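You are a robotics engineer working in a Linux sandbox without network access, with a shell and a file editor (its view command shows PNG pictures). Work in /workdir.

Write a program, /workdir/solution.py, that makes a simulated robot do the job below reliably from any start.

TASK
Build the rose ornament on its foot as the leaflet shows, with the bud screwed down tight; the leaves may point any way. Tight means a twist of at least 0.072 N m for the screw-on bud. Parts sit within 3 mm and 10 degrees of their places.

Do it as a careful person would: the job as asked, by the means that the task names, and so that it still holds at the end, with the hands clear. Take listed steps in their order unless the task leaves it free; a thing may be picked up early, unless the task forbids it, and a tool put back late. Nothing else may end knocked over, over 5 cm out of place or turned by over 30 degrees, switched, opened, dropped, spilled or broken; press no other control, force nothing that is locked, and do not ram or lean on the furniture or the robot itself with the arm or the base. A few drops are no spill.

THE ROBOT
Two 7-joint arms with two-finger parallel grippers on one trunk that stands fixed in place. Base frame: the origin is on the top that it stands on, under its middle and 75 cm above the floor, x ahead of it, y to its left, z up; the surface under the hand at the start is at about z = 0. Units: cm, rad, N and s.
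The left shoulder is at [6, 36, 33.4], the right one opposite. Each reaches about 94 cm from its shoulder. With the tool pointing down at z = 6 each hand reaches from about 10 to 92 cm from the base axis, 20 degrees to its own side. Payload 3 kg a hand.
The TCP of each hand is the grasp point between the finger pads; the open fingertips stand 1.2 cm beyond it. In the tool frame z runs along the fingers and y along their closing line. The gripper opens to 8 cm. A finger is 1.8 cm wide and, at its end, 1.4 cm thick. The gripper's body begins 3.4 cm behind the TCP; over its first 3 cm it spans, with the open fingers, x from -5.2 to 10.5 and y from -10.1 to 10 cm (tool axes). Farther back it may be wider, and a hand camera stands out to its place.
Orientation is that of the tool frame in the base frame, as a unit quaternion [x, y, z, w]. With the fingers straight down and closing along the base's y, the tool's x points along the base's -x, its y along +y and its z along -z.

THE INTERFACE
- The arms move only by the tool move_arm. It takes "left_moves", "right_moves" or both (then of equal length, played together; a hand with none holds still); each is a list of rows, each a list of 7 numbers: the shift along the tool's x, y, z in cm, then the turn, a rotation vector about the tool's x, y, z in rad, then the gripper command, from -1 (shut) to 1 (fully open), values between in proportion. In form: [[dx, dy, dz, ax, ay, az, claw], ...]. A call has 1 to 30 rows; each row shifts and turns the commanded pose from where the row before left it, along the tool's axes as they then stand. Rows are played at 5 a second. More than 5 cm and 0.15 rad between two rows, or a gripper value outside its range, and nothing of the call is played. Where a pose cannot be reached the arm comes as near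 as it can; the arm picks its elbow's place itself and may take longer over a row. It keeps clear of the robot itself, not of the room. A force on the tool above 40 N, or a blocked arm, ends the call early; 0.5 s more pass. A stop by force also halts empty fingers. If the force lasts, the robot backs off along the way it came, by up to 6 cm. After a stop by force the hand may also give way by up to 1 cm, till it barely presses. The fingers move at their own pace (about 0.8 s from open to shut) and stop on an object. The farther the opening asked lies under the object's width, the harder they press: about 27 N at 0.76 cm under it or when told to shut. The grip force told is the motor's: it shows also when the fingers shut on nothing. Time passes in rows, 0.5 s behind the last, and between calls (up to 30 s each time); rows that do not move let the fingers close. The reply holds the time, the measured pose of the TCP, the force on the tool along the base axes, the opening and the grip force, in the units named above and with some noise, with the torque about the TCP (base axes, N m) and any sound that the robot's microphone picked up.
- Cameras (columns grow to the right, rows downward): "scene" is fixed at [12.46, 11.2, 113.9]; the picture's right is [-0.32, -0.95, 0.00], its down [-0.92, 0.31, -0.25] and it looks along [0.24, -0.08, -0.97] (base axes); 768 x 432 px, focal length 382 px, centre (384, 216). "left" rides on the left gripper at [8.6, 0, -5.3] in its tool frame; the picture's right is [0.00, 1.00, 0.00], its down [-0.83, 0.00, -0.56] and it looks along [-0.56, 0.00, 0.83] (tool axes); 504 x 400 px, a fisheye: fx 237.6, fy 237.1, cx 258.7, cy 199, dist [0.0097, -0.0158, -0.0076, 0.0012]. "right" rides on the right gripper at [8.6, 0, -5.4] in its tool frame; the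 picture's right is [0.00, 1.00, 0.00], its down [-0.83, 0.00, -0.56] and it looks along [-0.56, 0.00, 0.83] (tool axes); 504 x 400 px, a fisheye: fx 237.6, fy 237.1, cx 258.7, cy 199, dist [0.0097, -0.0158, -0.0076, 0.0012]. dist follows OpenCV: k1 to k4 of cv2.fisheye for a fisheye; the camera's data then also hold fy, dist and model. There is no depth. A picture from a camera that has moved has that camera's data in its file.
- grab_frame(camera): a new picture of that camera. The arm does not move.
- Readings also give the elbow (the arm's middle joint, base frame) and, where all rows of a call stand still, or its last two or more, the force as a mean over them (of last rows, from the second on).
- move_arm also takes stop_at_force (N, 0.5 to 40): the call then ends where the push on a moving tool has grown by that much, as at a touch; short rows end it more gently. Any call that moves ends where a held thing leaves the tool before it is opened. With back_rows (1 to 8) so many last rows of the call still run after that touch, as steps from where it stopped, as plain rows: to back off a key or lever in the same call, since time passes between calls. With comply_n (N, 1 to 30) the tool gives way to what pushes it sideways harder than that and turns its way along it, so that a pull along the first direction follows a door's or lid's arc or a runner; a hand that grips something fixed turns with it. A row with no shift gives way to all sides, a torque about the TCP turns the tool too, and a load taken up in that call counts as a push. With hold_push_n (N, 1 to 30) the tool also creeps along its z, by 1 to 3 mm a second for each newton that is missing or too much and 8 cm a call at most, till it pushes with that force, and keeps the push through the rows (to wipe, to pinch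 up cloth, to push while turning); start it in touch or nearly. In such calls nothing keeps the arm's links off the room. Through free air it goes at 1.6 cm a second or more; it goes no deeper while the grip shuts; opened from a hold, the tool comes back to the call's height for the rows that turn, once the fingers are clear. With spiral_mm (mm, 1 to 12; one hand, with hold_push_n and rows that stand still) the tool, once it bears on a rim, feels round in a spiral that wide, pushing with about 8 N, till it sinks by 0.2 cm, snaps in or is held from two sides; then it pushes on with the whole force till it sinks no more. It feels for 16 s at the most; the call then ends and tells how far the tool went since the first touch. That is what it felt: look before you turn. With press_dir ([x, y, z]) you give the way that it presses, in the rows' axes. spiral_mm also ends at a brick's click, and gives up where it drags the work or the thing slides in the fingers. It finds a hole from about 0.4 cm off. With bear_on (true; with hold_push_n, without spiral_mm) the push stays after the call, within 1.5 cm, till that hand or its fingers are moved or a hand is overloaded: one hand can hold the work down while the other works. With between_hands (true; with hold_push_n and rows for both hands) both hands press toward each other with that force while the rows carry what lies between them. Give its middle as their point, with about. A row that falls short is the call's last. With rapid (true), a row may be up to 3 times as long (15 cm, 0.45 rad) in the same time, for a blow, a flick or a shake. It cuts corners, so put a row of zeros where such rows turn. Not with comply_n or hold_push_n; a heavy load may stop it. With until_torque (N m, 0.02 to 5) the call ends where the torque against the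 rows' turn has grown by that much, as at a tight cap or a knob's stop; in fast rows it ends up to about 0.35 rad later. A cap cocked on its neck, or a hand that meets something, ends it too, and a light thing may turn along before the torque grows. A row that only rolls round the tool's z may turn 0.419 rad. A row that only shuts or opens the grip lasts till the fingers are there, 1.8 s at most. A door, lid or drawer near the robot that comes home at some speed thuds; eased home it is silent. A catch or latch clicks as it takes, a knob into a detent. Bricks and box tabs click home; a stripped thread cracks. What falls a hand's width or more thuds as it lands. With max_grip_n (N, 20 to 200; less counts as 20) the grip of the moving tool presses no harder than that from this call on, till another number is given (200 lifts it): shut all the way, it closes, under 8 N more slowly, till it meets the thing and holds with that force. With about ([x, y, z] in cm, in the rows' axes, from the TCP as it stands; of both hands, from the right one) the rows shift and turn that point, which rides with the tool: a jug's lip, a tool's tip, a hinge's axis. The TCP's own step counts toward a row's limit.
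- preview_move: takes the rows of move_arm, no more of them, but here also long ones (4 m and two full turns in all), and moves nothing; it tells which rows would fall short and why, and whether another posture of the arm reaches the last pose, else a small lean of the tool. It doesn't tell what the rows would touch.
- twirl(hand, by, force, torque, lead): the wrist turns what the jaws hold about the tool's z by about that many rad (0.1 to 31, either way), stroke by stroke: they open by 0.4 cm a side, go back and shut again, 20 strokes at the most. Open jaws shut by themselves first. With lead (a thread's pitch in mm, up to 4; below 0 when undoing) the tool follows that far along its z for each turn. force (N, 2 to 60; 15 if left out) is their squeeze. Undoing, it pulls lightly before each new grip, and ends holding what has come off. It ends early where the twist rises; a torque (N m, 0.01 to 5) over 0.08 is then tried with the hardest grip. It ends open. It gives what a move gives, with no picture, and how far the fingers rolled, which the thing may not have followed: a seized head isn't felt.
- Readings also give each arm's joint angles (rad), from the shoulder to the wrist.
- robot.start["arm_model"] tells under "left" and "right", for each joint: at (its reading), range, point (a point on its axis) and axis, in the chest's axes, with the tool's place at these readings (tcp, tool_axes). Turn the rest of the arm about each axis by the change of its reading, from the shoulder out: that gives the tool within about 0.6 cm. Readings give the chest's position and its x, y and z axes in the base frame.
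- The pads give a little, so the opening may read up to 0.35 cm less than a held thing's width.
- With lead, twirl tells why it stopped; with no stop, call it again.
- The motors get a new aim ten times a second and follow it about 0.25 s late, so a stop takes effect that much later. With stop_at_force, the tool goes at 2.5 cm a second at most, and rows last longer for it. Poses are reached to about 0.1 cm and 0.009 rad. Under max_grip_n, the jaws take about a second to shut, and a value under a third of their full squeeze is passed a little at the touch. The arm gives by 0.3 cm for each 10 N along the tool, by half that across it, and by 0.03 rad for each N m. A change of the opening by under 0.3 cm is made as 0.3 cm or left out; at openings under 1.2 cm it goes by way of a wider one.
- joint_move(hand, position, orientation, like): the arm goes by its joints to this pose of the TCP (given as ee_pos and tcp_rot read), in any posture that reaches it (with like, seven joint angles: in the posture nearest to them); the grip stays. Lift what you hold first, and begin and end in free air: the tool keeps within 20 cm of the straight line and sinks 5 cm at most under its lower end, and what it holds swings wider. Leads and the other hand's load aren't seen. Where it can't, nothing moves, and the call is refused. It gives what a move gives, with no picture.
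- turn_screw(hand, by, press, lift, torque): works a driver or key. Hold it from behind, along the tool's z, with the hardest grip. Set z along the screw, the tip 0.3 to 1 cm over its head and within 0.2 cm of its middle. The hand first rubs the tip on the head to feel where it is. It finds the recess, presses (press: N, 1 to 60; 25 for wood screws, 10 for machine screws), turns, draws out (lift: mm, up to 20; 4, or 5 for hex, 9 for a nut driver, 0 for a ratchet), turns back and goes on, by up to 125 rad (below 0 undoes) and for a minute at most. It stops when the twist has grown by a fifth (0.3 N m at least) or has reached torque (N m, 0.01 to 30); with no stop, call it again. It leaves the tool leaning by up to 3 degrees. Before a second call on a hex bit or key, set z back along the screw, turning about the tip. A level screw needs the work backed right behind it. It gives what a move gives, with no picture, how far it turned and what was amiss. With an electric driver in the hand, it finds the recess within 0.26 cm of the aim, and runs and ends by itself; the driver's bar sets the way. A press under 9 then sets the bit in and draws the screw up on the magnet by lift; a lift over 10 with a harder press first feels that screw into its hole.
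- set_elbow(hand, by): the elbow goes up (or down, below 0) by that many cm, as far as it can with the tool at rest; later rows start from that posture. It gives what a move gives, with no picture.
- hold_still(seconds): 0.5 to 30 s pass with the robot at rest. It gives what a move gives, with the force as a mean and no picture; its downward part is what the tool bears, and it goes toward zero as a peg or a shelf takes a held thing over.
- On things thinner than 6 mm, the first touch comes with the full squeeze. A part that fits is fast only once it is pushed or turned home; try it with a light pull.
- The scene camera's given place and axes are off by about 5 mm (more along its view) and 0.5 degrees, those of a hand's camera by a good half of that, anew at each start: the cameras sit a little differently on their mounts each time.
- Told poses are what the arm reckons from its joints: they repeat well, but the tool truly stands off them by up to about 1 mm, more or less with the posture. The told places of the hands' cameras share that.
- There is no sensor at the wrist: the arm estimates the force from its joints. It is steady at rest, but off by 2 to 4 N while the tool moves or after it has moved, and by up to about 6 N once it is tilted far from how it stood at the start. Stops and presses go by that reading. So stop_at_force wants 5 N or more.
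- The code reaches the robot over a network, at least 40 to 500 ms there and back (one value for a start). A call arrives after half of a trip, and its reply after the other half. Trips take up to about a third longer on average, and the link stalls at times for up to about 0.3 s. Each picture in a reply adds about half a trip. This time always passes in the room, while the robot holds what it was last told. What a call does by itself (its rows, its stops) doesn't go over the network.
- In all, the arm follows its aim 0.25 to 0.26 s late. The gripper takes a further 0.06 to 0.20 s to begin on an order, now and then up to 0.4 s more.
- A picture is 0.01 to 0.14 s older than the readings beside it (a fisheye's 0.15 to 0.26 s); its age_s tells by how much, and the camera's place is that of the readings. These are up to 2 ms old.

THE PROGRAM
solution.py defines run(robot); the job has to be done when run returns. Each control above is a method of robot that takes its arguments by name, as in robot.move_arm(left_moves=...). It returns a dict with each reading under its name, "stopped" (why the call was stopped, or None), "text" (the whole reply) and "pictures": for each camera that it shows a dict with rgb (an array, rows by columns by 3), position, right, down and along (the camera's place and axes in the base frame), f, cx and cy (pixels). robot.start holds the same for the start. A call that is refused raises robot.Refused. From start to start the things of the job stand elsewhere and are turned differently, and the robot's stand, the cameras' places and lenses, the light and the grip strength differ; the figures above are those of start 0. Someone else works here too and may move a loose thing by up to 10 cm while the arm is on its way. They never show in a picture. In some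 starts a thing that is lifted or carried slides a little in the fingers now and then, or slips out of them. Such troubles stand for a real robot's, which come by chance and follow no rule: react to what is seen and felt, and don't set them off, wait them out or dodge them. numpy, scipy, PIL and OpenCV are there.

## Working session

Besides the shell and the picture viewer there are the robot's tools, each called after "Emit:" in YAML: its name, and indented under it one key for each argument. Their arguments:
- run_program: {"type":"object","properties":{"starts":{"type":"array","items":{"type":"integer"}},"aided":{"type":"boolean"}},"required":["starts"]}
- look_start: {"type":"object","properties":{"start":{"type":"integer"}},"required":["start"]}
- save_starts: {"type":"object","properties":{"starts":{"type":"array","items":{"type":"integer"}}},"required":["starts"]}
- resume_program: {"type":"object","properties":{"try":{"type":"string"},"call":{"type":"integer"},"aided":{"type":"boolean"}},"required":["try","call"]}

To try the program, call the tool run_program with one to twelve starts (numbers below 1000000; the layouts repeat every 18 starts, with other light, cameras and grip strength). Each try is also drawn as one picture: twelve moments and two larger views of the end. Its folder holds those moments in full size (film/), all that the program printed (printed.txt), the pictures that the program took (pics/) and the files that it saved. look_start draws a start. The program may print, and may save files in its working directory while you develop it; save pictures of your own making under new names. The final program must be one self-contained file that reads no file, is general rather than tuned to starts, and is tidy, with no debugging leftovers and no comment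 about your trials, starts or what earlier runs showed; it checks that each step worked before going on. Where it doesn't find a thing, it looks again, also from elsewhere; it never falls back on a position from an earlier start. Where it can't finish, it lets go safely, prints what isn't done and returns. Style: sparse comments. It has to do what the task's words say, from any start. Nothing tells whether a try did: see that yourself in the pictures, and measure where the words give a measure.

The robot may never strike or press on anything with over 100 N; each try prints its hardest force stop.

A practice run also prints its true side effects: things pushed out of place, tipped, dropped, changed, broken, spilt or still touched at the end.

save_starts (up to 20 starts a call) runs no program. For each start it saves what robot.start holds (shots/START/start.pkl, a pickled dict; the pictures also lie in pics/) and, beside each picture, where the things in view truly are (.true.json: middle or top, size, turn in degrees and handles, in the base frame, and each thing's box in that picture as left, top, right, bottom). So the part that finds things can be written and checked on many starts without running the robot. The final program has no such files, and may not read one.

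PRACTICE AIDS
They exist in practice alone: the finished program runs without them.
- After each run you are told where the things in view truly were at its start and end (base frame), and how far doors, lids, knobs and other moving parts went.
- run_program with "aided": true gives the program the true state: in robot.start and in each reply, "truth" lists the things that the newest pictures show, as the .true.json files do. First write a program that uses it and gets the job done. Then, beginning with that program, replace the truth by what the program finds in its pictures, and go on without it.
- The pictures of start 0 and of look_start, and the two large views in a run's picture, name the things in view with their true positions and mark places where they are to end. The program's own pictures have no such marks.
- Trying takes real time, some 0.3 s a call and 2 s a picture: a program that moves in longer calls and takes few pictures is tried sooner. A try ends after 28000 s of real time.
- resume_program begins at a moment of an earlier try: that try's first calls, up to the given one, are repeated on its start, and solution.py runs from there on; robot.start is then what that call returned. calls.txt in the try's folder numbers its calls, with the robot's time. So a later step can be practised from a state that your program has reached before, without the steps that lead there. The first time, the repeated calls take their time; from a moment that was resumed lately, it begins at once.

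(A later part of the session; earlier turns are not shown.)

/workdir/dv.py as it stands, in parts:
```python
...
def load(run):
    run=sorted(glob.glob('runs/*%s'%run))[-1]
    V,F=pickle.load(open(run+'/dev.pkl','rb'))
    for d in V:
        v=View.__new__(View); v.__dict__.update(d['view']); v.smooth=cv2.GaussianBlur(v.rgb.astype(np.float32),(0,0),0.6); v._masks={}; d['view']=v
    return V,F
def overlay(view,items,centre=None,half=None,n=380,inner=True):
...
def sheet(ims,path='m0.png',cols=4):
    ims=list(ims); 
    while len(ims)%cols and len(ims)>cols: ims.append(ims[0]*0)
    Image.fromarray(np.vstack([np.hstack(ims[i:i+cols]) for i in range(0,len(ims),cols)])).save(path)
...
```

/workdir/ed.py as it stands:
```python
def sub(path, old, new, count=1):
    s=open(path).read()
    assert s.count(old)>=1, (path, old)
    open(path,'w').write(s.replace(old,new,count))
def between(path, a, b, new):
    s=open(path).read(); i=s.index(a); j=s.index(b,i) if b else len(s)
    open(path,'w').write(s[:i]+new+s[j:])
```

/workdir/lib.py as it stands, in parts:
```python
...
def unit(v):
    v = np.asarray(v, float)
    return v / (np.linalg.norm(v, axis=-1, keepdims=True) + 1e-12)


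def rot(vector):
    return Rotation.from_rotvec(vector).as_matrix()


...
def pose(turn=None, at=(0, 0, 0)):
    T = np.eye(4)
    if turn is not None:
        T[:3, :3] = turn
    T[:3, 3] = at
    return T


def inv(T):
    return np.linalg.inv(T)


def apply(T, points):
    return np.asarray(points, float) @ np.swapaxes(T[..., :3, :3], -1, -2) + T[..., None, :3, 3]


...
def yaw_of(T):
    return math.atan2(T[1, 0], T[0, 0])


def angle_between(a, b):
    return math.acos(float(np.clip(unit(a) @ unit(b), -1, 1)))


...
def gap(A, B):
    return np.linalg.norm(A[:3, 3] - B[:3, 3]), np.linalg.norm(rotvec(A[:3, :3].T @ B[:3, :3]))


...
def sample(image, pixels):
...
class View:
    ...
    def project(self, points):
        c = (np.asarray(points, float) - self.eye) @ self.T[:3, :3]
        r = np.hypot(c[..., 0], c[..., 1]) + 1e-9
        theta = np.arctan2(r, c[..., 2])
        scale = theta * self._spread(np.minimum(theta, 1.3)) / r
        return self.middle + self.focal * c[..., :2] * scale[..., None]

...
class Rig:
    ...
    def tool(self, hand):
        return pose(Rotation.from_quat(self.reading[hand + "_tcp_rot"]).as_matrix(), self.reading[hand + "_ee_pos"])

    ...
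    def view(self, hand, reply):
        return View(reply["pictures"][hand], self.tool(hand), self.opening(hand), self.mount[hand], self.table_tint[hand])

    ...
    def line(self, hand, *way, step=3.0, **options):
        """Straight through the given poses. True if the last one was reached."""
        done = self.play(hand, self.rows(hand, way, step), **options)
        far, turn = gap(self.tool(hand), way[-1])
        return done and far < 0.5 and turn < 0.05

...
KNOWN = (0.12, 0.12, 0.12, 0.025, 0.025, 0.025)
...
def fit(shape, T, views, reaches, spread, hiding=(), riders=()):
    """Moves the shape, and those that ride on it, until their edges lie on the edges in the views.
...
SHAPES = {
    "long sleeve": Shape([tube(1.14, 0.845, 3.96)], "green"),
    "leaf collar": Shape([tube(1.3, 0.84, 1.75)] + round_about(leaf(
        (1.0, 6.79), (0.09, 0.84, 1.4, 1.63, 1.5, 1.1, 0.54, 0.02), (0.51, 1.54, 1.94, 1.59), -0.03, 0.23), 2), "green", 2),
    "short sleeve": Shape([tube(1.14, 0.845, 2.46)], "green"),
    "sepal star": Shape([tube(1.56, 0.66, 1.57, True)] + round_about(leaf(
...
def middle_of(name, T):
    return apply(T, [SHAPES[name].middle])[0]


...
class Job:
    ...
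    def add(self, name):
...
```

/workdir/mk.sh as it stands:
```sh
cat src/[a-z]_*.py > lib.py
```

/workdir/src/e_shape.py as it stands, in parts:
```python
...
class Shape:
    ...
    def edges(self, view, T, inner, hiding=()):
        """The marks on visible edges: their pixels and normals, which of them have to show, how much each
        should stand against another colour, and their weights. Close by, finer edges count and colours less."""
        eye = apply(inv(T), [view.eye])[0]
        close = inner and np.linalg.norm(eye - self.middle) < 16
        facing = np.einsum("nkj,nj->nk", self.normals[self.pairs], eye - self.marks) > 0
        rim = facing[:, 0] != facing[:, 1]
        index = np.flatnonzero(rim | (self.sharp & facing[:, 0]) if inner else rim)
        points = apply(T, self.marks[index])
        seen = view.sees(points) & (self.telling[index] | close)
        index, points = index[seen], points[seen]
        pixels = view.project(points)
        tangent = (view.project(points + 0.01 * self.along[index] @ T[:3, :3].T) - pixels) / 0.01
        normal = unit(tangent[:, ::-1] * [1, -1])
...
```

```bash
cd /workdir && f(){ sed -n "$2p" runs/031_start$1/log.txt | sed 's/ M\[.*\] w/ w/; s/play<//; s/stopped in row.*/STOP/' | cut -c1-150; echo; }; f 89 118,137; f 85 152,167; f 83 136,152; f 82 128,172
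```

```text
   fit#88 in_hand<put_on small cup v[51] 0.85 moved 0.06/0.4 err [0.   0.18 0.02] tilt 0/0 dyaw 0
   fit#89 fit_ornament<foot_shift foot v[51] 0.73 moved 0.19/0.0 err [ 0.19  0.15 -0.  ] tilt 0/0 dyaw 1
thread ['right', 'small cup']  t=518 call 293 cpu 31
   fit#90 fit_ornament<foot_shift foot v[52] 0.72 moved 0.16/0.0 err [ 0.14  0.18 -0.  ] tilt 0/0 dyaw 1
   fit#91 on_stem<add small cup v[52] 0.72 moved 0.04/1.8 err [0.04 0.03 0.03] tilt 0/0 dyaw 0
add ['bud']  t=0 call 300 cpu 32
   fit#92 best_rest<inspect bud v[53, 54] 0.83 moved 1.72/0.9 err [ 0.17 -0.01 -0.13] tilt 89/89
   fit#93 either_way<inspect bud v[53, 54] 0.81 moved 0.00/0.0 err [ 0.17 -0.01 -0.13] tilt 89/89
   fit#94 either_way<inspect bud v[53, 54] 0.82 moved 0.07/0.7 err [-0.03 -0.05 -0.14] tilt 91/89
take bud: left kind (4.5, 70) sweep 0.0/0.00 lift [5.85 6.84 8.66] q [ 1.1   0.71  0.01  1.5   0.37  1.04 -2.03]
   fit#95 confirm<take bud v[55] 0.79 moved 0.06/0.2 err [ 0.12 -0.   -0.13] tilt 89/89
   fit#96 either_way<confirm bud v[55] 0.80 moved 0.01/0.2 err [ 0.12  0.   -0.13] tilt 89/89
   fit#97 either_way<confirm bud v[55] 0.70 moved 0.02/0.4 err [-0.05 -0.06 -0.13] tilt 91/89
  call 319 move_arm jaws<take<add [ 25.15 -35.58   2.59] F[0.8, 0.3, 0.2] w3.06  []
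   fit#98 in_hand<take bud v[56] 0.85 moved 0.03/0.1 err [ 0.09 -0.02 -0.1 ] tilt 90/89
   fit#99 in_hand<take bud v[56] 0.75 moved 0.51/4.8 err [ 0.16 -0.01 -0.33] tilt 85/89
   fit#100 in_hand<put_on bud v[57] 0.54 moved 0.02/0.4 err [-0.05  0.06  0.06] tilt 0/1
   fit#101 in_hand<put_on bud v[57] 0.57 moved 0.32/6.3 err [-0.21  0.2   0.29] tilt 6/1
Trouble: the bud does not sit in the hand as it should
recover []  t=0 call 327 cpu 34

   fit#106 in_hand<shift bud v[73] 0.70 moved 0.06/0.1 err [-0.08  0.1   0.07] tilt 90/92
   fit#107 in_hand<shift bud v[73] 0.70 moved 0.41/4.8 err [-0.2   0.07 -0.01] tilt 85/92
  call 391 move_arm line<feel<set_down [45.99 29.93  1.68] F[1.2, 0.2, -0.5] w3.03 STOP
add ['bud']  t=691 call 393 cpu 122
   fit#108 best_rest<inspect bud v[74, 75] 0.81 moved 0.24/6.2 err [-0.26  0.05  0.17] tilt 86/89
   fit#109 either_way<inspect bud v[74, 75] 0.81 moved 0.00/0.0 err [-0.27  0.06  0.17] tilt 86/89
   fit#110 either_way<inspect bud v[74, 75] 0.79 moved 0.05/0.4 err [-0.07  0.09  0.16] tilt 94/89
take bud: right kind (4.5, 70) sweep 0.0/0.00 lift [0.   0.   9.54] q [ 1.1   0.78 -0.01  1.44 -0.31  0.78  1.14]
   fit#111 confirm<take bud v[76] 0.59 moved 0.05/0.5 err [-0.23 -0.01  0.17] tilt 86/89
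   fit#112 either_way<confirm bud v[76] 0.59 moved 0.07/0.2 err [-0.17 -0.01  0.17] tilt 86/89
   fit#113 either_way<confirm bud v[76] 0.50 moved 0.08/0.1 err [-0.    0.01  0.16] tilt 94/89
  call 415 move_arm jaws<take<add [44.62 29.76  1.76] F[-4.4, 0.5, 5.3] w3.03  []
   fit#114 in_hand<take bud v[77] 0.52 moved 0.03/0.3 err [-0.19 -0.1   0.07] tilt 86/89
   fit#115 in_hand<take bud v[77] 0.48 moved 0.53/4.1 err [-0.08  0.01 -0.19] tilt 82/89
Trouble: the bud does not sit in the hand as it should
recover []  t=0 call 419 cpu 124

   fit#95 in_hand<shift bud v[57] 0.71 moved 0.03/0.2 err [ 0.1  -0.1   0.03] tilt 90/89
   fit#96 in_hand<shift bud v[57] 0.67 moved 0.29/4.4 err [ 0.09 -0.11 -0.02] tilt 86/89
add ['bud']  t=611 call 309 cpu 48
   fit#97 best_rest<inspect bud v[58, 59] 0.80 moved 0.04/1.1 err [ 0.02 -0.06  0.12] tilt 90/89
   fit#98 either_way<inspect bud v[58, 59] 0.77 moved 0.01/0.0 err [ 0.02 -0.06  0.12] tilt 90/89
   fit#99 either_way<inspect bud v[58, 59] 0.78 moved 0.12/0.4 err [-0.19 -0.21  0.12] tilt 90/89
take bud: right kind (4.5, 70) sweep 0.0/0.00 lift [0.   0.   9.39] q [ 0.12  0.36  0.18  2.06 -0.18  1.07 -3.3 ]
   fit#100 confirm<take bud v[60] 0.68 moved 0.04/0.6 err [-0.   -0.08  0.11] tilt 90/89
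   fit#101 either_way<confirm bud v[60] 0.69 moved 0.01/0.1 err [-0.01 -0.08  0.11] tilt 90/89
   fit#102 either_way<confirm bud v[60] 0.66 moved 0.02/0.5 err [-0.12 -0.16  0.11] tilt 90/89
  call 330 move_arm jaws<take<add [ 55.17 -23.19   1.73] F[1.9, -1.4, 0.6] w3.04  []
   fit#103 in_hand<take bud v[61] 0.76 moved 0.04/0.6 err [-0.01 -0.07  0.06] tilt 90/89
   fit#104 in_hand<take bud v[61] 0.69 moved 0.82/7.4 err [ 0.02 -0.1  -0.33] tilt 83/89
   fit#105 in_hand<put_on bud v[62] 0.51 moved 0.01/0.1 err [-0.09  0.2   0.03] tilt 0/1
   fit#106 in_hand<put_on bud v[62] 0.58 moved 0.39/0.9 err [-0.1  -0.2   0.17] tilt 1/1
Trouble: the bud does not sit in the hand as it should
recover []  t=0 call 339 cpu 51

   fit#91 fit_ornament<foot_shift foot v[67] 0.77 moved 0.15/0.0 err [ 0.11  0.19 -0.  ] tilt 0/0 dyaw -1
   fit#92 on_stem<add small cup v[66, 67] 0.78 moved 0.02/1.0 err [-0.06  0.03  0.  ] tilt 0/0 dyaw -0
add ['bud']  t=0 call 345 cpu 51
   fit#93 best_rest<inspect bud v[68, 69] 0.85 moved 0.36/6.3 err [ 0.02 -0.06 -0.13] tilt 95/87
   fit#94 either_way<inspect bud v[68, 69] 0.84 moved 0.01/0.1 err [ 0.02 -0.06 -0.13] tilt 95/87
   fit#95 either_way<inspect bud v[68, 69] 0.83 moved 0.06/0.4 err [-0.06  0.14 -0.11] tilt 85/87
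shift ['bud']  t=0 call 358 cpu 52
plan_shift ['bud']  t=0 call 358 cpu 52
  -> left sweep rest [46.92 31.18  1.62] axis [-0.93 -0.37 -0.  ]
take bud: left kind sweep sweep 1.4/0.07 lift [8.1  3.92 8.87] q [ 1.18  0.92  0.    1.13  0.13  1.07 -0.13]
   fit#96 confirm<take bud v[70] 0.61 moved 0.09/1.4 err [-0.06  0.15 -0.11] tilt 85/87
   fit#97 either_way<confirm bud v[70] 0.62 moved 0.02/0.2 err [-0.06  0.16 -0.11] tilt 85/87
   fit#98 either_way<confirm bud v[70] 0.77 moved 0.11/0.3 err [ 0.03 -0.09 -0.12] tilt 95/87
Trouble: the bud lies the other way round
recover []  t=0 call 363 cpu 67
survey []  t=648 call 364 cpu 67
   fit#99 fit_ornament<find_foot foot v[75, 74, 71, 72] 0.67 moved 0.11/0.0 err [-0.09  0.03 -0.  ] tilt 0/0 dyaw -1
   fit#100 fit_ornament<find_foot foot v[75, 74, 71, 72] 0.67 moved 0.20/0.0 err [-0.1   0.03 -0.  ] tilt 0/0 dyaw -1
   fit#101 fit_ornament<find_foot foot v[75, 77, 76, 74] 0.08 moved 0.34/0.0 err [-24.23 -26.11  -0.  ] tilt 0/0 dyaw -1
   fit#102 fit_ornament<find_foot foot v[75, 72, 74, 71] 0.19 moved 1.43/0.0 err [-28.93   4.03   0.  ] tilt 0/0 dyaw -1
   fit#103 fit_ornament<measure_foot foot v[78, 79, 80] 0.70 moved 0.16/0.0 err [0.03 0.14 0.  ] tilt 0/0 dyaw -1
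   fit#104 fit_ornament<measure_foot foot v[78, 79, 80] 0.36 moved 0.05/0.8 err [0.08 0.13 0.  ] tilt 0/0 dyaw 34
   fit#105 fit_ornament<measure_foot foot v[78, 79, 80] 0.35 moved 0.03/1.6 err [0.06 0.13 0.  ] tilt 0/0 dyaw -23
   fit#106 fit_ornament<measure_foot foot v[78, 79, 80] 0.60 moved 0.04/9.4 err [0.07 0.12 0.  ] tilt 0/0 dyaw -4
   fit#107 fit_ornament<measure_foot foot v[78, 79, 80] 0.70 moved 0.05/0.1 err [0.08 0.12 0.  ] tilt 0/0 dyaw -1
   fit#108 fit_ornament<measure_foot foot v[78, 79, 80] 0.59 moved 0.04/9.2 err [0.07 0.12 0.  ] tilt 0/0 dyaw 2
   fit#109 fit_ornament<measure_foot foot v[78, 79, 80] 0.38 moved 0.04/1.8 err [0.07 0.13 0.  ] tilt 0/0 dyaw 21
add ['bud']  t=0 call 403 cpu 73
   fit#110 best_rest<inspect bud v[81, 82] 0.88 moved 0.25/11.9 err [ 0.01 -0.08 -0.23] tilt 93/87
   fit#111 either_way<inspect bud v[81, 82] 0.85 moved 0.00/0.1 err [ 0.01 -0.08 -0.23] tilt 93/87
   fit#112 either_way<inspect bud v[81, 82] 0.89 moved 0.08/0.4 err [-0.09  0.14 -0.22] tilt 87/87
shift ['bud']  t=0 call 415 cpu 74
plan_shift ['bud']  t=0 call 415 cpu 74
plan_drag ['bud']  t=0 call 415 cpu 78
  -> left by [4.5  7.79 0.  ] lift [ 0.    0.   20.71] q [ 1.26  0.67  0.03  1.43  0.2   0.43 -0.67]
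  call 416 joint_move swing<reach<travel<drag [ 28.92 -43.34  29.23] F[3.1, 2.9, 1.0] w8.01  []
  call 417 move_arm jaws<drag<shift [ 28.92 -43.34  29.24] F[3.8, 3.1, 1.1] w8.01  []
  call 418 move_arm line<feel<drag [ 28.89 -43.29  14.22] F[1.9, 4.0, 3.5] w8.01  []
  call 419 move_arm line<feel<drag [ 28.9  -43.31   8.33] F[1.3, 1.9, 2.3] w8.01  []
  call 420 move_arm line<feel<drag [ 28.83 -43.43   6.51] F[2.8, 3.5, 3.0] w8.01 STOP
  call 421 move_arm line<feel<drag [ 28.83 -43.41   6.5 ] F[2.1, 3.0, 2.7] w8.01 STOP
  call 422 move_arm line<drag<shift [ 33.25 -35.44   6.32] F[0.2, 1.7, 1.9] w8.01  []
add ['bud']  t=779 call 423 cpu 98
   fit#113 best_rest<inspect bud v[83, 84] 0.00 moved 0.84/3.5 err [ 6.09  7.39 -0.88] tilt 90/89
Trouble: the bud is not where it was seen
```

```bash
cd /workdir && cat > t39.py <<'E'
from dv import *
ims=[]
for run,ids in (('031_start89',(98,100)),('031_start85',(111,114)),('031_start83',(103,105)),('031_start82',(97,98))):
    V,F=load(run)
    for k in ids:
        who,name,T,vs,sc=F[k]; sh=SHAPES[name]
        ims.append(overlay(V[vs[0]]['view'],[(sh,T)],middle_of(name,T),sh.radius*1.15+0.7))
sheet(ims)
E
python3 t39.py
```

```text
(no output)
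```

View /workdir/m0.png

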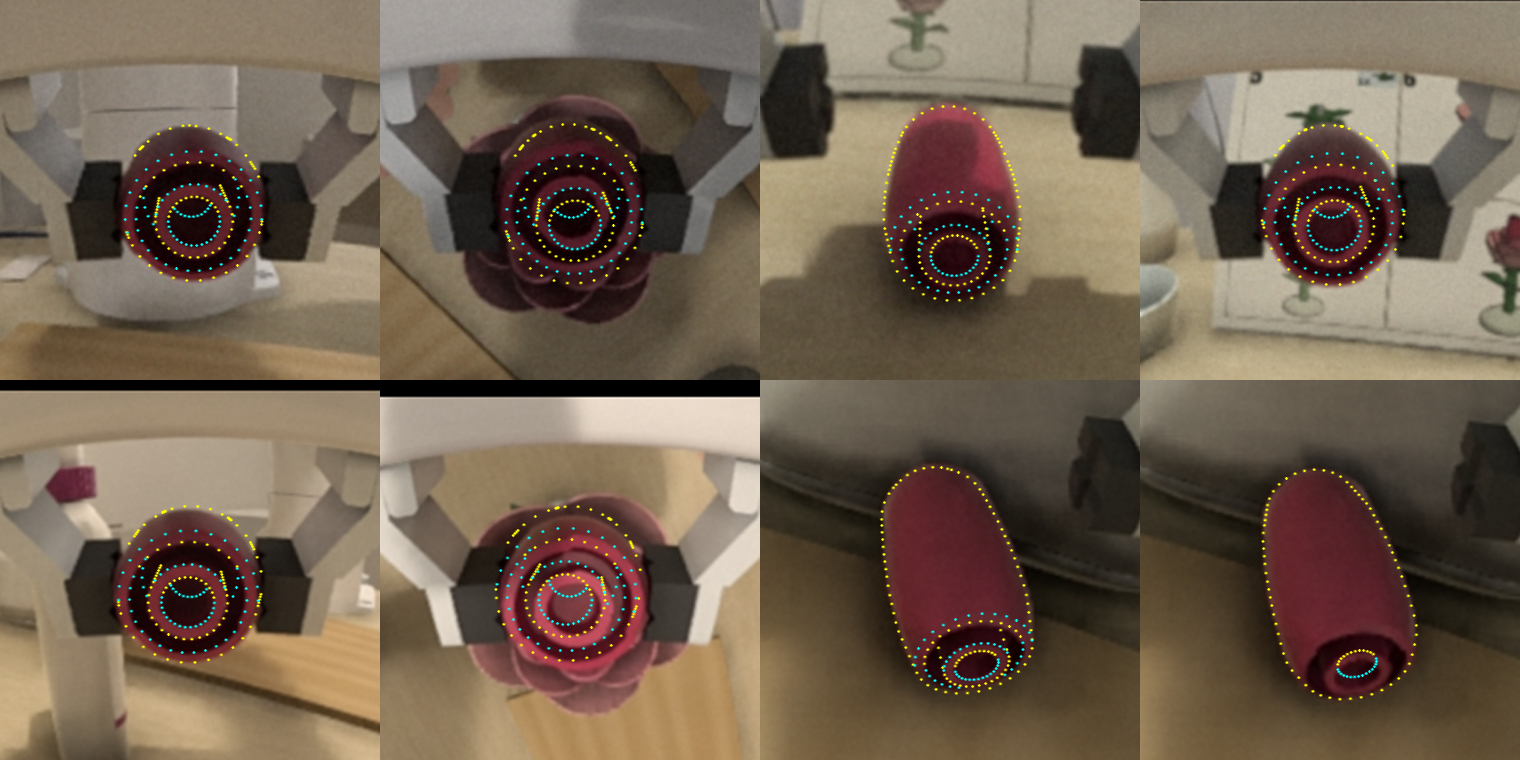

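```bash
cd /workdir && f(){ sed -n "$2p" runs/031_start$1/log.txt | grep -av "fit_ornament<\(find\|measure\)\|joint_move\|^plan\|^rec\|^surv" | sed 's/ M\[.*\] w/ w/; s/play<//; s/stopped in row.*/STOP/' | cut -c1-140; echo; }; f 73 '59,73'; f 73 '148,156'; f 73 '200,262' | grep -av "either_way"
```

```text
shift ['short sleeve']  t=0 call 149 cpu 27
  -> left by [4.5  7.79 0.  ] lift [ 8.36  3.32 10.1 ] q [ 1.17  0.8   0.04  1.38  1.33  0.82 -3.2 ]
  call 155 move_arm jaws<drag<shift [ 26.84 -41.96  20.81] F[0.2, 1.7, 0.0] w7.97  []
  call 156 move_arm line<feel<drag [ 18.53 -45.23  10.54] F[-0.7, 0.2, 0.1] w7.97  []
  call 157 move_arm line<feel<drag [ 18.5  -45.34   8.41] F[-1.6, 0.3, 1.0] w7.94 STOP
  call 158 move_arm line<feel<drag [ 18.55 -45.3    8.38] F[-0.3, -0.1, 3.0] w7.92 STOP
  call 159 move_arm line<drag<shift [ 22.91 -37.55   8.33] F[1.1, -0.4, -0.4] w7.97  []
add ['short sleeve']  t=303 call 160 cpu 52
   fit#42 best_rest<inspect short sleeve v[30, 31] 0.00 moved 0.03/0.0 err [1.64 3.97 0.13] tilt 0/90
Trouble: the short sleeve is not where it was seen

   fit#89 best_rest<inspect medium cup v[63, 64] 0.14 moved 1.60/27.5 err [ 0.03 -1.19  1.27] tilt 90/0 dyaw -21
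   fit#90 best_rest<inspect medium cup v[63, 64] 0.22 moved 1.01/12.4 err [-0.04 -0.5   0.98] tilt 53/0 dyaw 7
   fit#91 best_rest<inspect medium cup v[63, 64] 0.14 moved 2.54/26.5 err [-0.21 -0.92  2.17] tilt 90/0 dyaw 17
take medium cup: left kind (1, 0) sweep 0.0/0.00 lift [ 0.   0.  10.1] q [1.12 0.6  0.01 1.69 0.41 0.57 0.63]
   fit#92 confirm<take medium cup v[65] 0.90 moved 0.06/0.2 err [-0.12  0.02  0.02] tilt 0/0 dyaw 0
  call 359 move_arm jaws<take<add [ 36.18 -31.92   5.3 ] F[0.6, 1.3, -1.7] w0.45  []
  call 361 move_arm line<go<take [ 36.2  -32.01  16.23] F[-0.9, 1.2, -3.1] w0.0 STOP
Trouble: the left hand did not get there: STOP

   fit#127 fit_ornament<foot_shift foot v[86] 0.76 moved 0.11/0.0 err [-0.14  0.07  0.  ] tilt 0/0 dyaw -2
   fit#128 on_stem<add small cup v[86] 0.77 moved 0.09/1.3 err [-0.05 -0.01  0.09] tilt 0/0 dyaw 1
add ['bud']  t=0 call 470 cpu 149
   fit#129 best_rest<inspect bud v[87, 88] 0.89 moved 0.21/1.3 err [-0.13 -0.07  0.11] tilt 90/89
shift ['bud']  t=0 call 478 cpu 151
  -> left (3.2, -90) rest [43.55 36.74  1.62] axis [-0.49 -0.87 -0.  ]
take bud: left kind (3.2, -90) sweep 0.0/0.00 lift [0.   0.   9.39] q [ 1.01  0.7  -0.    1.53  0.    0.91 -0.29]
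   fit#132 confirm<take bud v[89] 0.81 moved 0.03/0.0 err [-0.13 -0.1   0.11] tilt 90/89
  call 486 move_arm jaws<take<shift [ 43.96 -23.99   1.61] F[1.8, -0.7, -0.7] w3.01  []
   fit#135 in_hand<take bud v[90] 0.81 moved 0.07/0.4 err [-0.06 -0.06  0.07] tilt 90/89
   fit#136 in_hand<take bud v[90] 0.86 moved 0.13/2.0 err [-0.07 -0.11  0.06] tilt 89/89
   fit#137 in_hand<shift bud v[91] 0.81 moved 0.05/0.1 err [-0.14 -0.11 -0.01] tilt 90/89
   fit#138 in_hand<shift bud v[91] 0.85 moved 0.14/1.6 err [-0.2  -0.16 -0.04] tilt 89/89
add ['bud']  t=917 call 500 cpu 173
   fit#139 best_rest<inspect bud v[92, 93] 0.80 moved 0.12/5.5 err [-0.17 -0.11  0.11] tilt 89/89
take bud: right kind (4.5, 70) sweep 0.0/0.00 lift [0.   0.   9.44] q [ 1.11  0.74 -0.01  1.58 -0.02  0.49  0.07]
   fit#142 confirm<take bud v[94] 0.85 moved 0.29/0.5 err [ 0.09 -0.02  0.11] tilt 89/89
  call 522 move_arm jaws<take<add [41.53 32.89  1.81] F[-0.6, -0.5, 0.5] w3.04  []
   fit#145 in_hand<take bud v[95] 0.84 moved 0.02/0.2 err [0.11 0.05 0.06] tilt 89/89
   fit#146 in_hand<take bud v[95] 0.83 moved 0.08/0.5 err [ 0.1  -0.01  0.07] tilt 89/89
   fit#147 in_hand<put_on bud v[96] 0.47 moved 0.01/0.1 err [ 0.1   0.04 -0.05] tilt 0/1
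   fit#148 in_hand<put_on bud v[96] 0.55 moved 0.45/1.5 err [-0.1  -0.26  0.26] tilt 1/1
Trouble: the bud does not sit in the hand as it should
add ['bud']  t=0 call 575 cpu 182
   fit#159 best_rest<inspect bud v[105, 106] 0.83 moved 0.18/4.8 err [-0.11  0.23  0.13] tilt 92/89
take bud: right kind (4.5, 70) sweep 0.0/0.00 lift [0.   0.   9.49] q [ 1.11  0.75 -0.01  1.56 -0.02  0.53  0.08]
   fit#162 confirm<take bud v[107] 0.77 moved 0.21/1.2 err [ 0.   -0.04  0.12] tilt 88/89
  call 600 move_arm jaws<take<add [41.43 32.83  1.64] F[-0.6, 0.8, 0.8] w3.04  []
   fit#165 in_hand<take bud v[108] 0.82 moved 0.03/0.4 err [ 0.04 -0.07  0.02] tilt 88/89
   fit#166 in_hand<take bud v[108] 0.76 moved 0.05/0.7 err [ 0.02 -0.08  0.04] tilt 89/89
   fit#167 in_hand<put_on bud v[109] 0.45 moved 0.02/0.2 err [ 0.19  0.14 -0.17] tilt 0/2
   fit#168 in_hand<put_on bud v[109] 0.59 moved 0.73/8.5 err [0.11 0.15 0.36] tilt 9/2
   fit#169 fit_ornament<foot_shift foot v[109] 0.58 moved 0.05/0.0 err [-0.03  0.02  0.  ] tilt 0/0 dyaw -1
thread ['right', 'bud']  t=1101 call 609 cpu 184
  call 611 move_arm line<feel<thread [23.87 -1.7  21.84] F[-0.4, 0.9, -1.6] w3.02 STOP
   fit#170 in_hand<thread bud v[110] 0.59 moved 0.01/0.2 err [0.1  0.23 0.34] tilt 1/11
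   fit#171 in_hand<thread bud v[110] 0.79 moved 0.49/6.9 err [0.03 0.13 0.22] tilt 7/11
  call 616 move_arm line<feel<thread [23.81 -1.66 21.77] F[-2.3, 0.4, -3.1] w3.02 STOP
```

```bash
cd /workdir && cat > t40.py <<'E'
from dv import *
ims=[]
def face(view,T,z,n=300,half=2.0):
    g=(np.arange(n)-n/2+.5)/n*2*half
    P=np.stack(np.broadcast_arrays(g[None,:],g[:,None],z),-1)
    im=sample(view.rgb.astype(np.float32),view.project(apply(T,P.reshape(-1,3))).reshape(n,n,2))
    return np.clip(255*(im/np.percentile(im[n//4:-n//4,n//4:-n//4,0],99))**0.6,0,255).astype(np.uint8)
for run in ('031_start89','031_start85','031_start83','031_start73','031_start87'):
    V,F=load(run); k=0; seen=set()
    for who,name,T,vs,sc in F:
        if name=='bud' and who.startswith('in_hand') and vs[0] not in seen and k<4:
            v=V[vs[0]]['view']; seen.add(vs[0])
            if unit(v.eye-apply(T,[[0,0,6]])[0])@T[:3,2]>0.75: ims.append(face(v,T,6.1)); k+=1
sheet(ims[:20],cols=5)
E
python3 t40.py
```

```text
(no output)
```

View /workdir/m0.png

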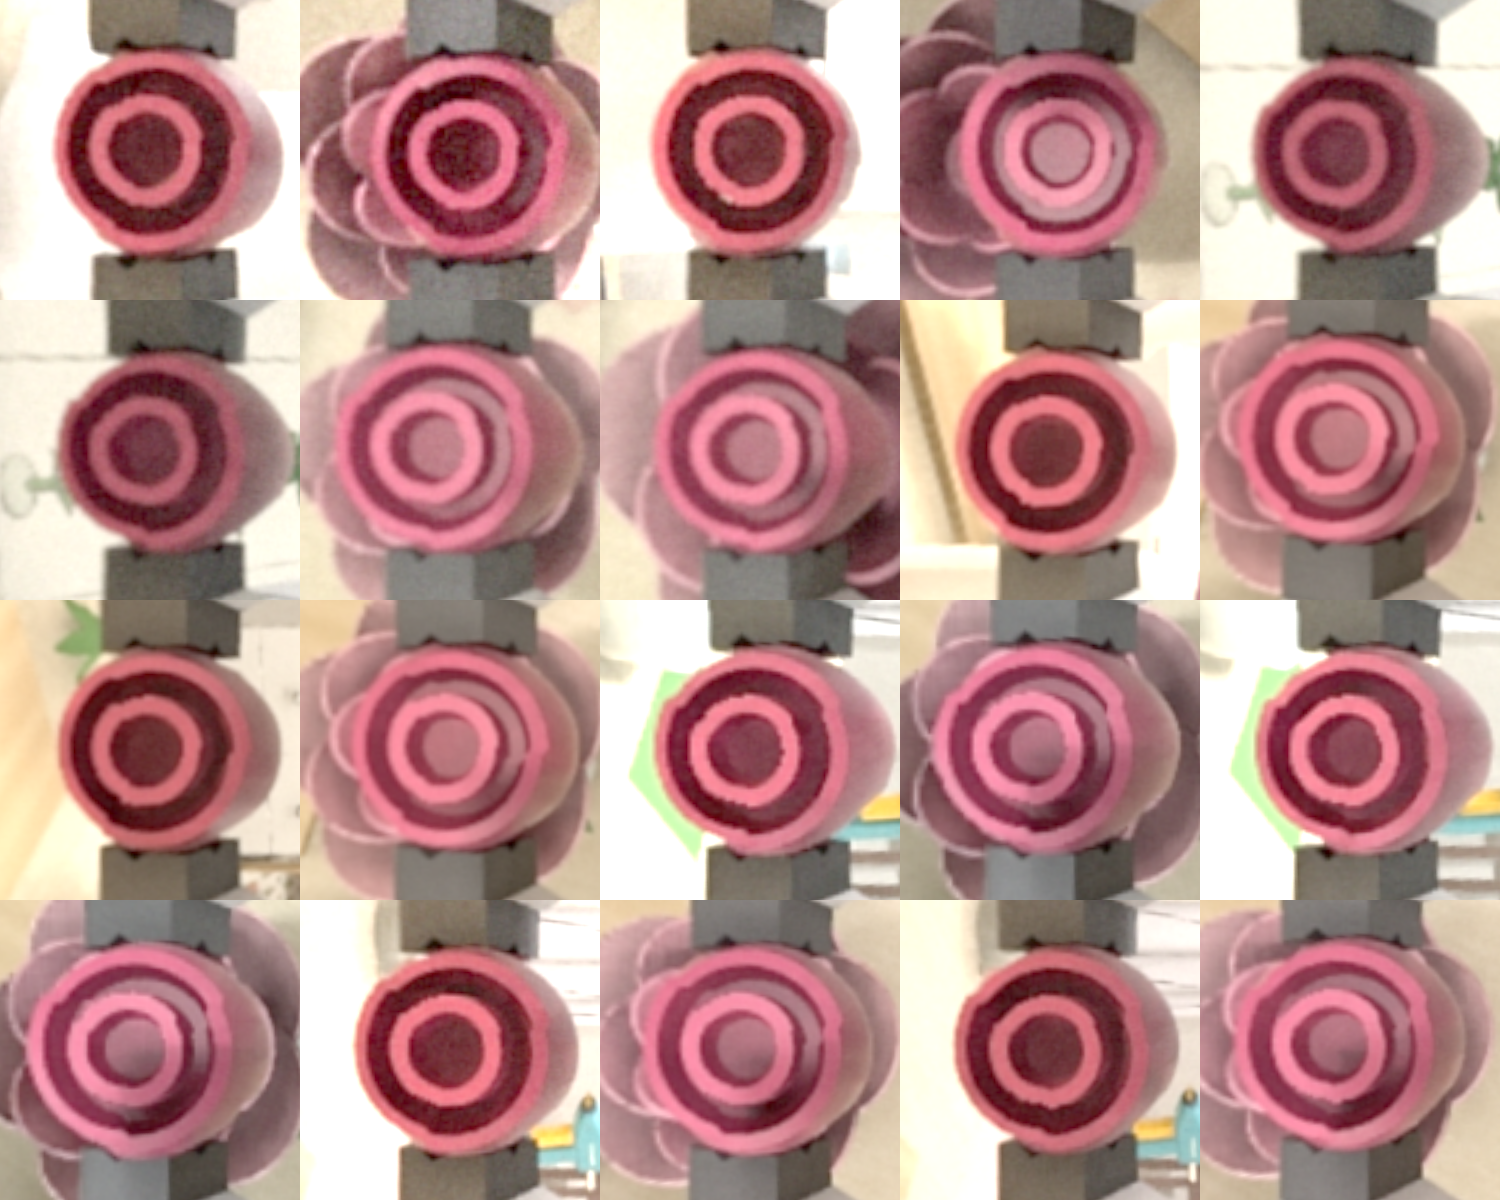

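```bash
cd /workdir && cat > t41.py <<'E'
from dv import *
from multiprocessing import Pool
def terr(name,T,tr):
    t=tr.get(name)
    return '%s t%.0f/%s'%(middle_of(name,T)-t['centre'],math.degrees(angle_between(T[:3,2],Z)),t['tilt'])
def one(run):
    V,F=load(run); foot=None; built={}; out=[]; last={}; seen=set()
    for k,(who,name,T,vs,sc) in enumerate(F):
        if name=='foot' and sc>0.6: foot=pose(rot(yaw_of(T)*Z),T[:3,3]*[1,1,0])
        if who.startswith('on_stem') and sc>0.6: built[name]=T
        if who.startswith('in_hand') and vs[0] not in seen and vs[0]>=0:
            seen.add(vs[0]); v=V[vs[0]]['view']
            if who.startswith('in_hand<put_on') and name in ('bud',):
                orn=[(SHAPES['foot'],foot),(SHAPES['stem'],foot)]+[(SHAPES[n],U) for n,U in built.items() if n!=name]
                E=v.tool@inv(last[name]); s='%s #%d %s'%(run[-7:],k,name[:5])
                for hid in ((),orn):
                    A,a=fit(SHAPES[name],E,[v],(5,3,2,2),KNOWN,hid); B,b=fit(SHAPES[name],E,[v],(14,9,6,3,2,2),(0.8,0.8,0.8,0.3,0.3,0.3),hid)
                    s+=' | %.2f %.2f(%.1f/%.0f)'%(a,b,gap(B,E)[0],math.degrees(gap(B,E)[1]))
                out.append(s+' '+terr(name,A,V[vs[0]]['truth']))
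            last[name]=inv(T)@v.tool
    return '\n'.join(out)
if __name__=='__main__':
    runs=[r[5:] for r in sorted(glob.glob('runs/031*')+glob.glob('runs/028*'))]
    with Pool(2) as P:
        for r in P.imap(one,runs): print(r)
E
python3 t41.py
```

```text
start55 #156 bud | 0.77 0.60(0.4/6) | 0.00 0.00(0.0/0) [ 0.07 -0.1   0.28] t0/1
start59 #131 bud | 0.74 0.82(0.4/3) | 0.00 0.00(0.0/0) [-0.05 -0.14 -0.07] t0/1
start64 #154 bud | 0.83 0.57(0.3/2) | 0.00 0.00(0.0/0) [-0.04  0.04 -0.11] t1/1
start69 #170 bud | 0.52 0.56(0.6/3) | 0.56 0.00(0.5/2) [0.05 0.12 0.16] t7/174
start69 #260 bud | 0.53 0.56(0.6/2) | 0.00 0.00(0.0/0) [-0.02  0.16  0.11] t0/179
start69 #307 bud | 0.49 0.49(0.7/6) | 0.00 0.00(0.0/0) [-0.1   0.08 -0.22] t0/1
start71 #116 bud | 0.73 0.62(0.4/3) | 0.60 0.75(0.3/3) [-0.11 -0.03 -0.08] t3/2
start73 #147 bud | 0.47 0.55(0.5/2) | 0.00 0.00(0.0/0) [ 0.1   0.03 -0.05] t0/1
start73 #167 bud | 0.45 0.59(0.7/9) | 0.00 0.00(0.0/0) [ 0.2   0.17 -0.19] t0/2
start73 #259 bud | 0.48 0.53(0.5/9) | 0.00 0.00(0.0/0) [ 0.21  0.25 -0.22] t3/2
start73 #290 bud | 0.49 0.62(0.8/10) | 0.00 0.00(0.0/0) [ 0.06  0.13 -0.03] t0/2

start83 #105 bud | 0.51 0.58(0.4/1) | 0.00 0.00(0.0/0) [-0.08  0.19  0.03] t0/1
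start83 #135 bud | 0.59 0.59(0.3/1) | 0.00 0.00(0.0/0) [-0.13  0.06  0.11] t0/1
start85 #135 bud | 0.52 0.75(0.4/1) | 0.00 0.00(0.0/0) [0.04 0.02 0.19] t1/1
start87 #127 bud | 0.39 0.49(0.6/6) | 0.00 0.00(0.0/0) [ 0.03  0.09 -0.06] t0/0
start87 #148 bud | 0.51 0.54(0.6/7) | 0.00 0.00(0.0/0) [-0.02  0.08 -0.1 ] t0/1
start87 #169 bud | 0.51 0.62(0.4/2) | 0.00 0.00(0.0/0) [ 0.12  0.02 -0.03] t0/1
start87 #209 bud | 0.43 0.63(0.5/2) | 0.00 0.00(0.0/0) [ 0.1   0.08 -0.1 ] t0/0
start89 #100 bud | 0.54 0.57(0.3/6) | 0.00 0.00(0.0/0) [-0.01  0.04  0.05] t0/1
start89 #120 bud | 0.59 0.54(0.4/6) | 0.59 0.59(0.2/3) [-0.04  0.12  0.17] t0/0
```

```bash
cd /workdir && python3 - <<'E'
from ed import *
sub('src/e_shape.py','''        close = inner and np.linalg.norm(eye - self.middle) < 16
''','''        close = np.linalg.norm(eye - self.middle) < 16
        inner = inner or (close and len(hiding) > 0 and self.colour == "crimson")
        close = close and inner
''')
E
./mk.sh; python3 t41.py
```

```text
start55 #156 bud | 0.77 0.60(0.4/6) | 0.78 0.85(0.2/0) [ 0.05 -0.1   0.24] t0/1
start59 #131 bud | 0.74 0.82(0.4/3) | 0.77 0.85(0.2/1) [-0.08 -0.08 -0.04] t0/1
start64 #154 bud | 0.83 0.57(0.3/2) | 0.83 0.88(0.2/1) [-0.03  0.03 -0.09] t1/1
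start69 #170 bud | 0.52 0.56(0.6/3) | 0.59 0.72(0.6/5) [0.05 0.11 0.16] t7/174
start69 #260 bud | 0.53 0.56(0.6/2) | 0.59 0.65(0.6/3) [-0.02  0.11  0.13] t0/179
start69 #307 bud | 0.49 0.49(0.7/6) | 0.48 0.85(0.3/1) [-0.09  0.09 -0.24] t0/1
start71 #116 bud | 0.73 0.62(0.4/3) | 0.60 0.63(0.4/4) [-0.11 -0.03 -0.08] t3/2
start73 #147 bud | 0.47 0.55(0.5/2) | 0.50 0.56(0.4/1) [ 0.1   0.04 -0.06] t0/1
start73 #167 bud | 0.45 0.59(0.7/9) | 0.53 0.52(0.4/1) [ 0.17  0.15 -0.17] t0/2
start73 #259 bud | 0.48 0.53(0.5/9) | 0.51 0.50(0.5/4) [ 0.19  0.26 -0.21] t3/2
start73 #290 bud | 0.49 0.62(0.8/10) | 0.50 0.52(0.5/2) [ 0.07  0.15 -0.03] t0/2

start83 #105 bud | 0.51 0.58(0.4/1) | 0.54 0.55(0.1/1) [-0.09  0.2   0.03] t0/1
start83 #135 bud | 0.59 0.59(0.3/1) | 0.54 0.74(0.2/3) [-0.16  0.09  0.11] t0/1
start85 #135 bud | 0.52 0.75(0.4/1) | 0.53 0.58(0.3/1) [0.04 0.02 0.18] t1/1
start87 #127 bud | 0.39 0.49(0.6/6) | 0.37 0.73(0.6/5) [ 0.03  0.06 -0.07] t0/0
start87 #148 bud | 0.51 0.54(0.6/7) | 0.45 0.70(0.5/6) [-0.02  0.11 -0.1 ] t0/1
start87 #169 bud | 0.51 0.62(0.4/2) | 0.45 0.57(0.8/8) [ 0.14  0.04 -0.04] t0/1
start87 #209 bud | 0.43 0.63(0.5/2) | 0.41 0.58(0.7/7) [ 0.11  0.09 -0.1 ] t0/0
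start89 #100 bud | 0.54 0.57(0.3/6) | 0.54 0.86(0.2/1) [-0.02  0.08  0.06] t0/1
start89 #120 bud | 0.59 0.54(0.4/6) | 0.60 0.59(0.4/3) [-0.03  0.12  0.18] t0/0
```

```bash
cd /workdir && cat > t42.py <<'E'
from dv import *
ims=[]
for run,a,b in (('031_start89',56,57),('031_start83',61,62),('031_start73',95,96),('031_start73',108,109)):
    V,F=load(run)
    for i in (a,b):
        v=V[i]['view']; c=v.project(apply(v.tool,[[0.8,0,-0.6]]))[0]; k=2.4
        M=np.array([[k,0,190-k*c[0]],[0,k,190-k*c[1]]]); im=cv2.warpAffine(v.rgb,M,(380,380),flags=cv2.INTER_CUBIC)
        im=np.clip(255*(im/np.percentile(im[120:260,120:260,0],99))**0.7,0,255).astype(np.uint8)
        for y in range(10,380,20): cv2.line(im,(170,y),(210,y),(0,255,0),1)
        ims.append(im); t=V[i]['truth']['bud']
        print(run,i,apply(inv(v.tool),[t['centre']]),t['tilt'],v.tool[:3,2],v.opening)
sheet(ims)
E
python3 t42.py
```

```text
031_start89 56 [[-1.4  -0.02  0.62]] 89 [-0.33 -0.07 -0.94] 3.06
031_start89 57 [[-1.34 -0.01  0.67]] 1 [-0.7   0.62 -0.34] 3.06
031_start83 61 [[-1.22  0.07  0.64]] 89 [-0.29 -0.18 -0.94] 3.04
031_start83 62 [[-1.25 -0.02  0.75]] 1 [-0.31 -0.89 -0.34] 3.04
031_start73 95 [[-1.19  0.13  0.65]] 89 [ 0.16  0.28 -0.95] 3.04
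031_start73 96 [[-1.23  0.12  0.69]] 1 [-0.56 -0.76 -0.34] 3.04
031_start73 108 [[-1.33  0.11  0.51]] 89 [ 0.15  0.27 -0.95] 3.04
031_start73 109 [[-1.04  0.12  0.66]] 2 [-0.54 -0.77 -0.34] 3.02
```

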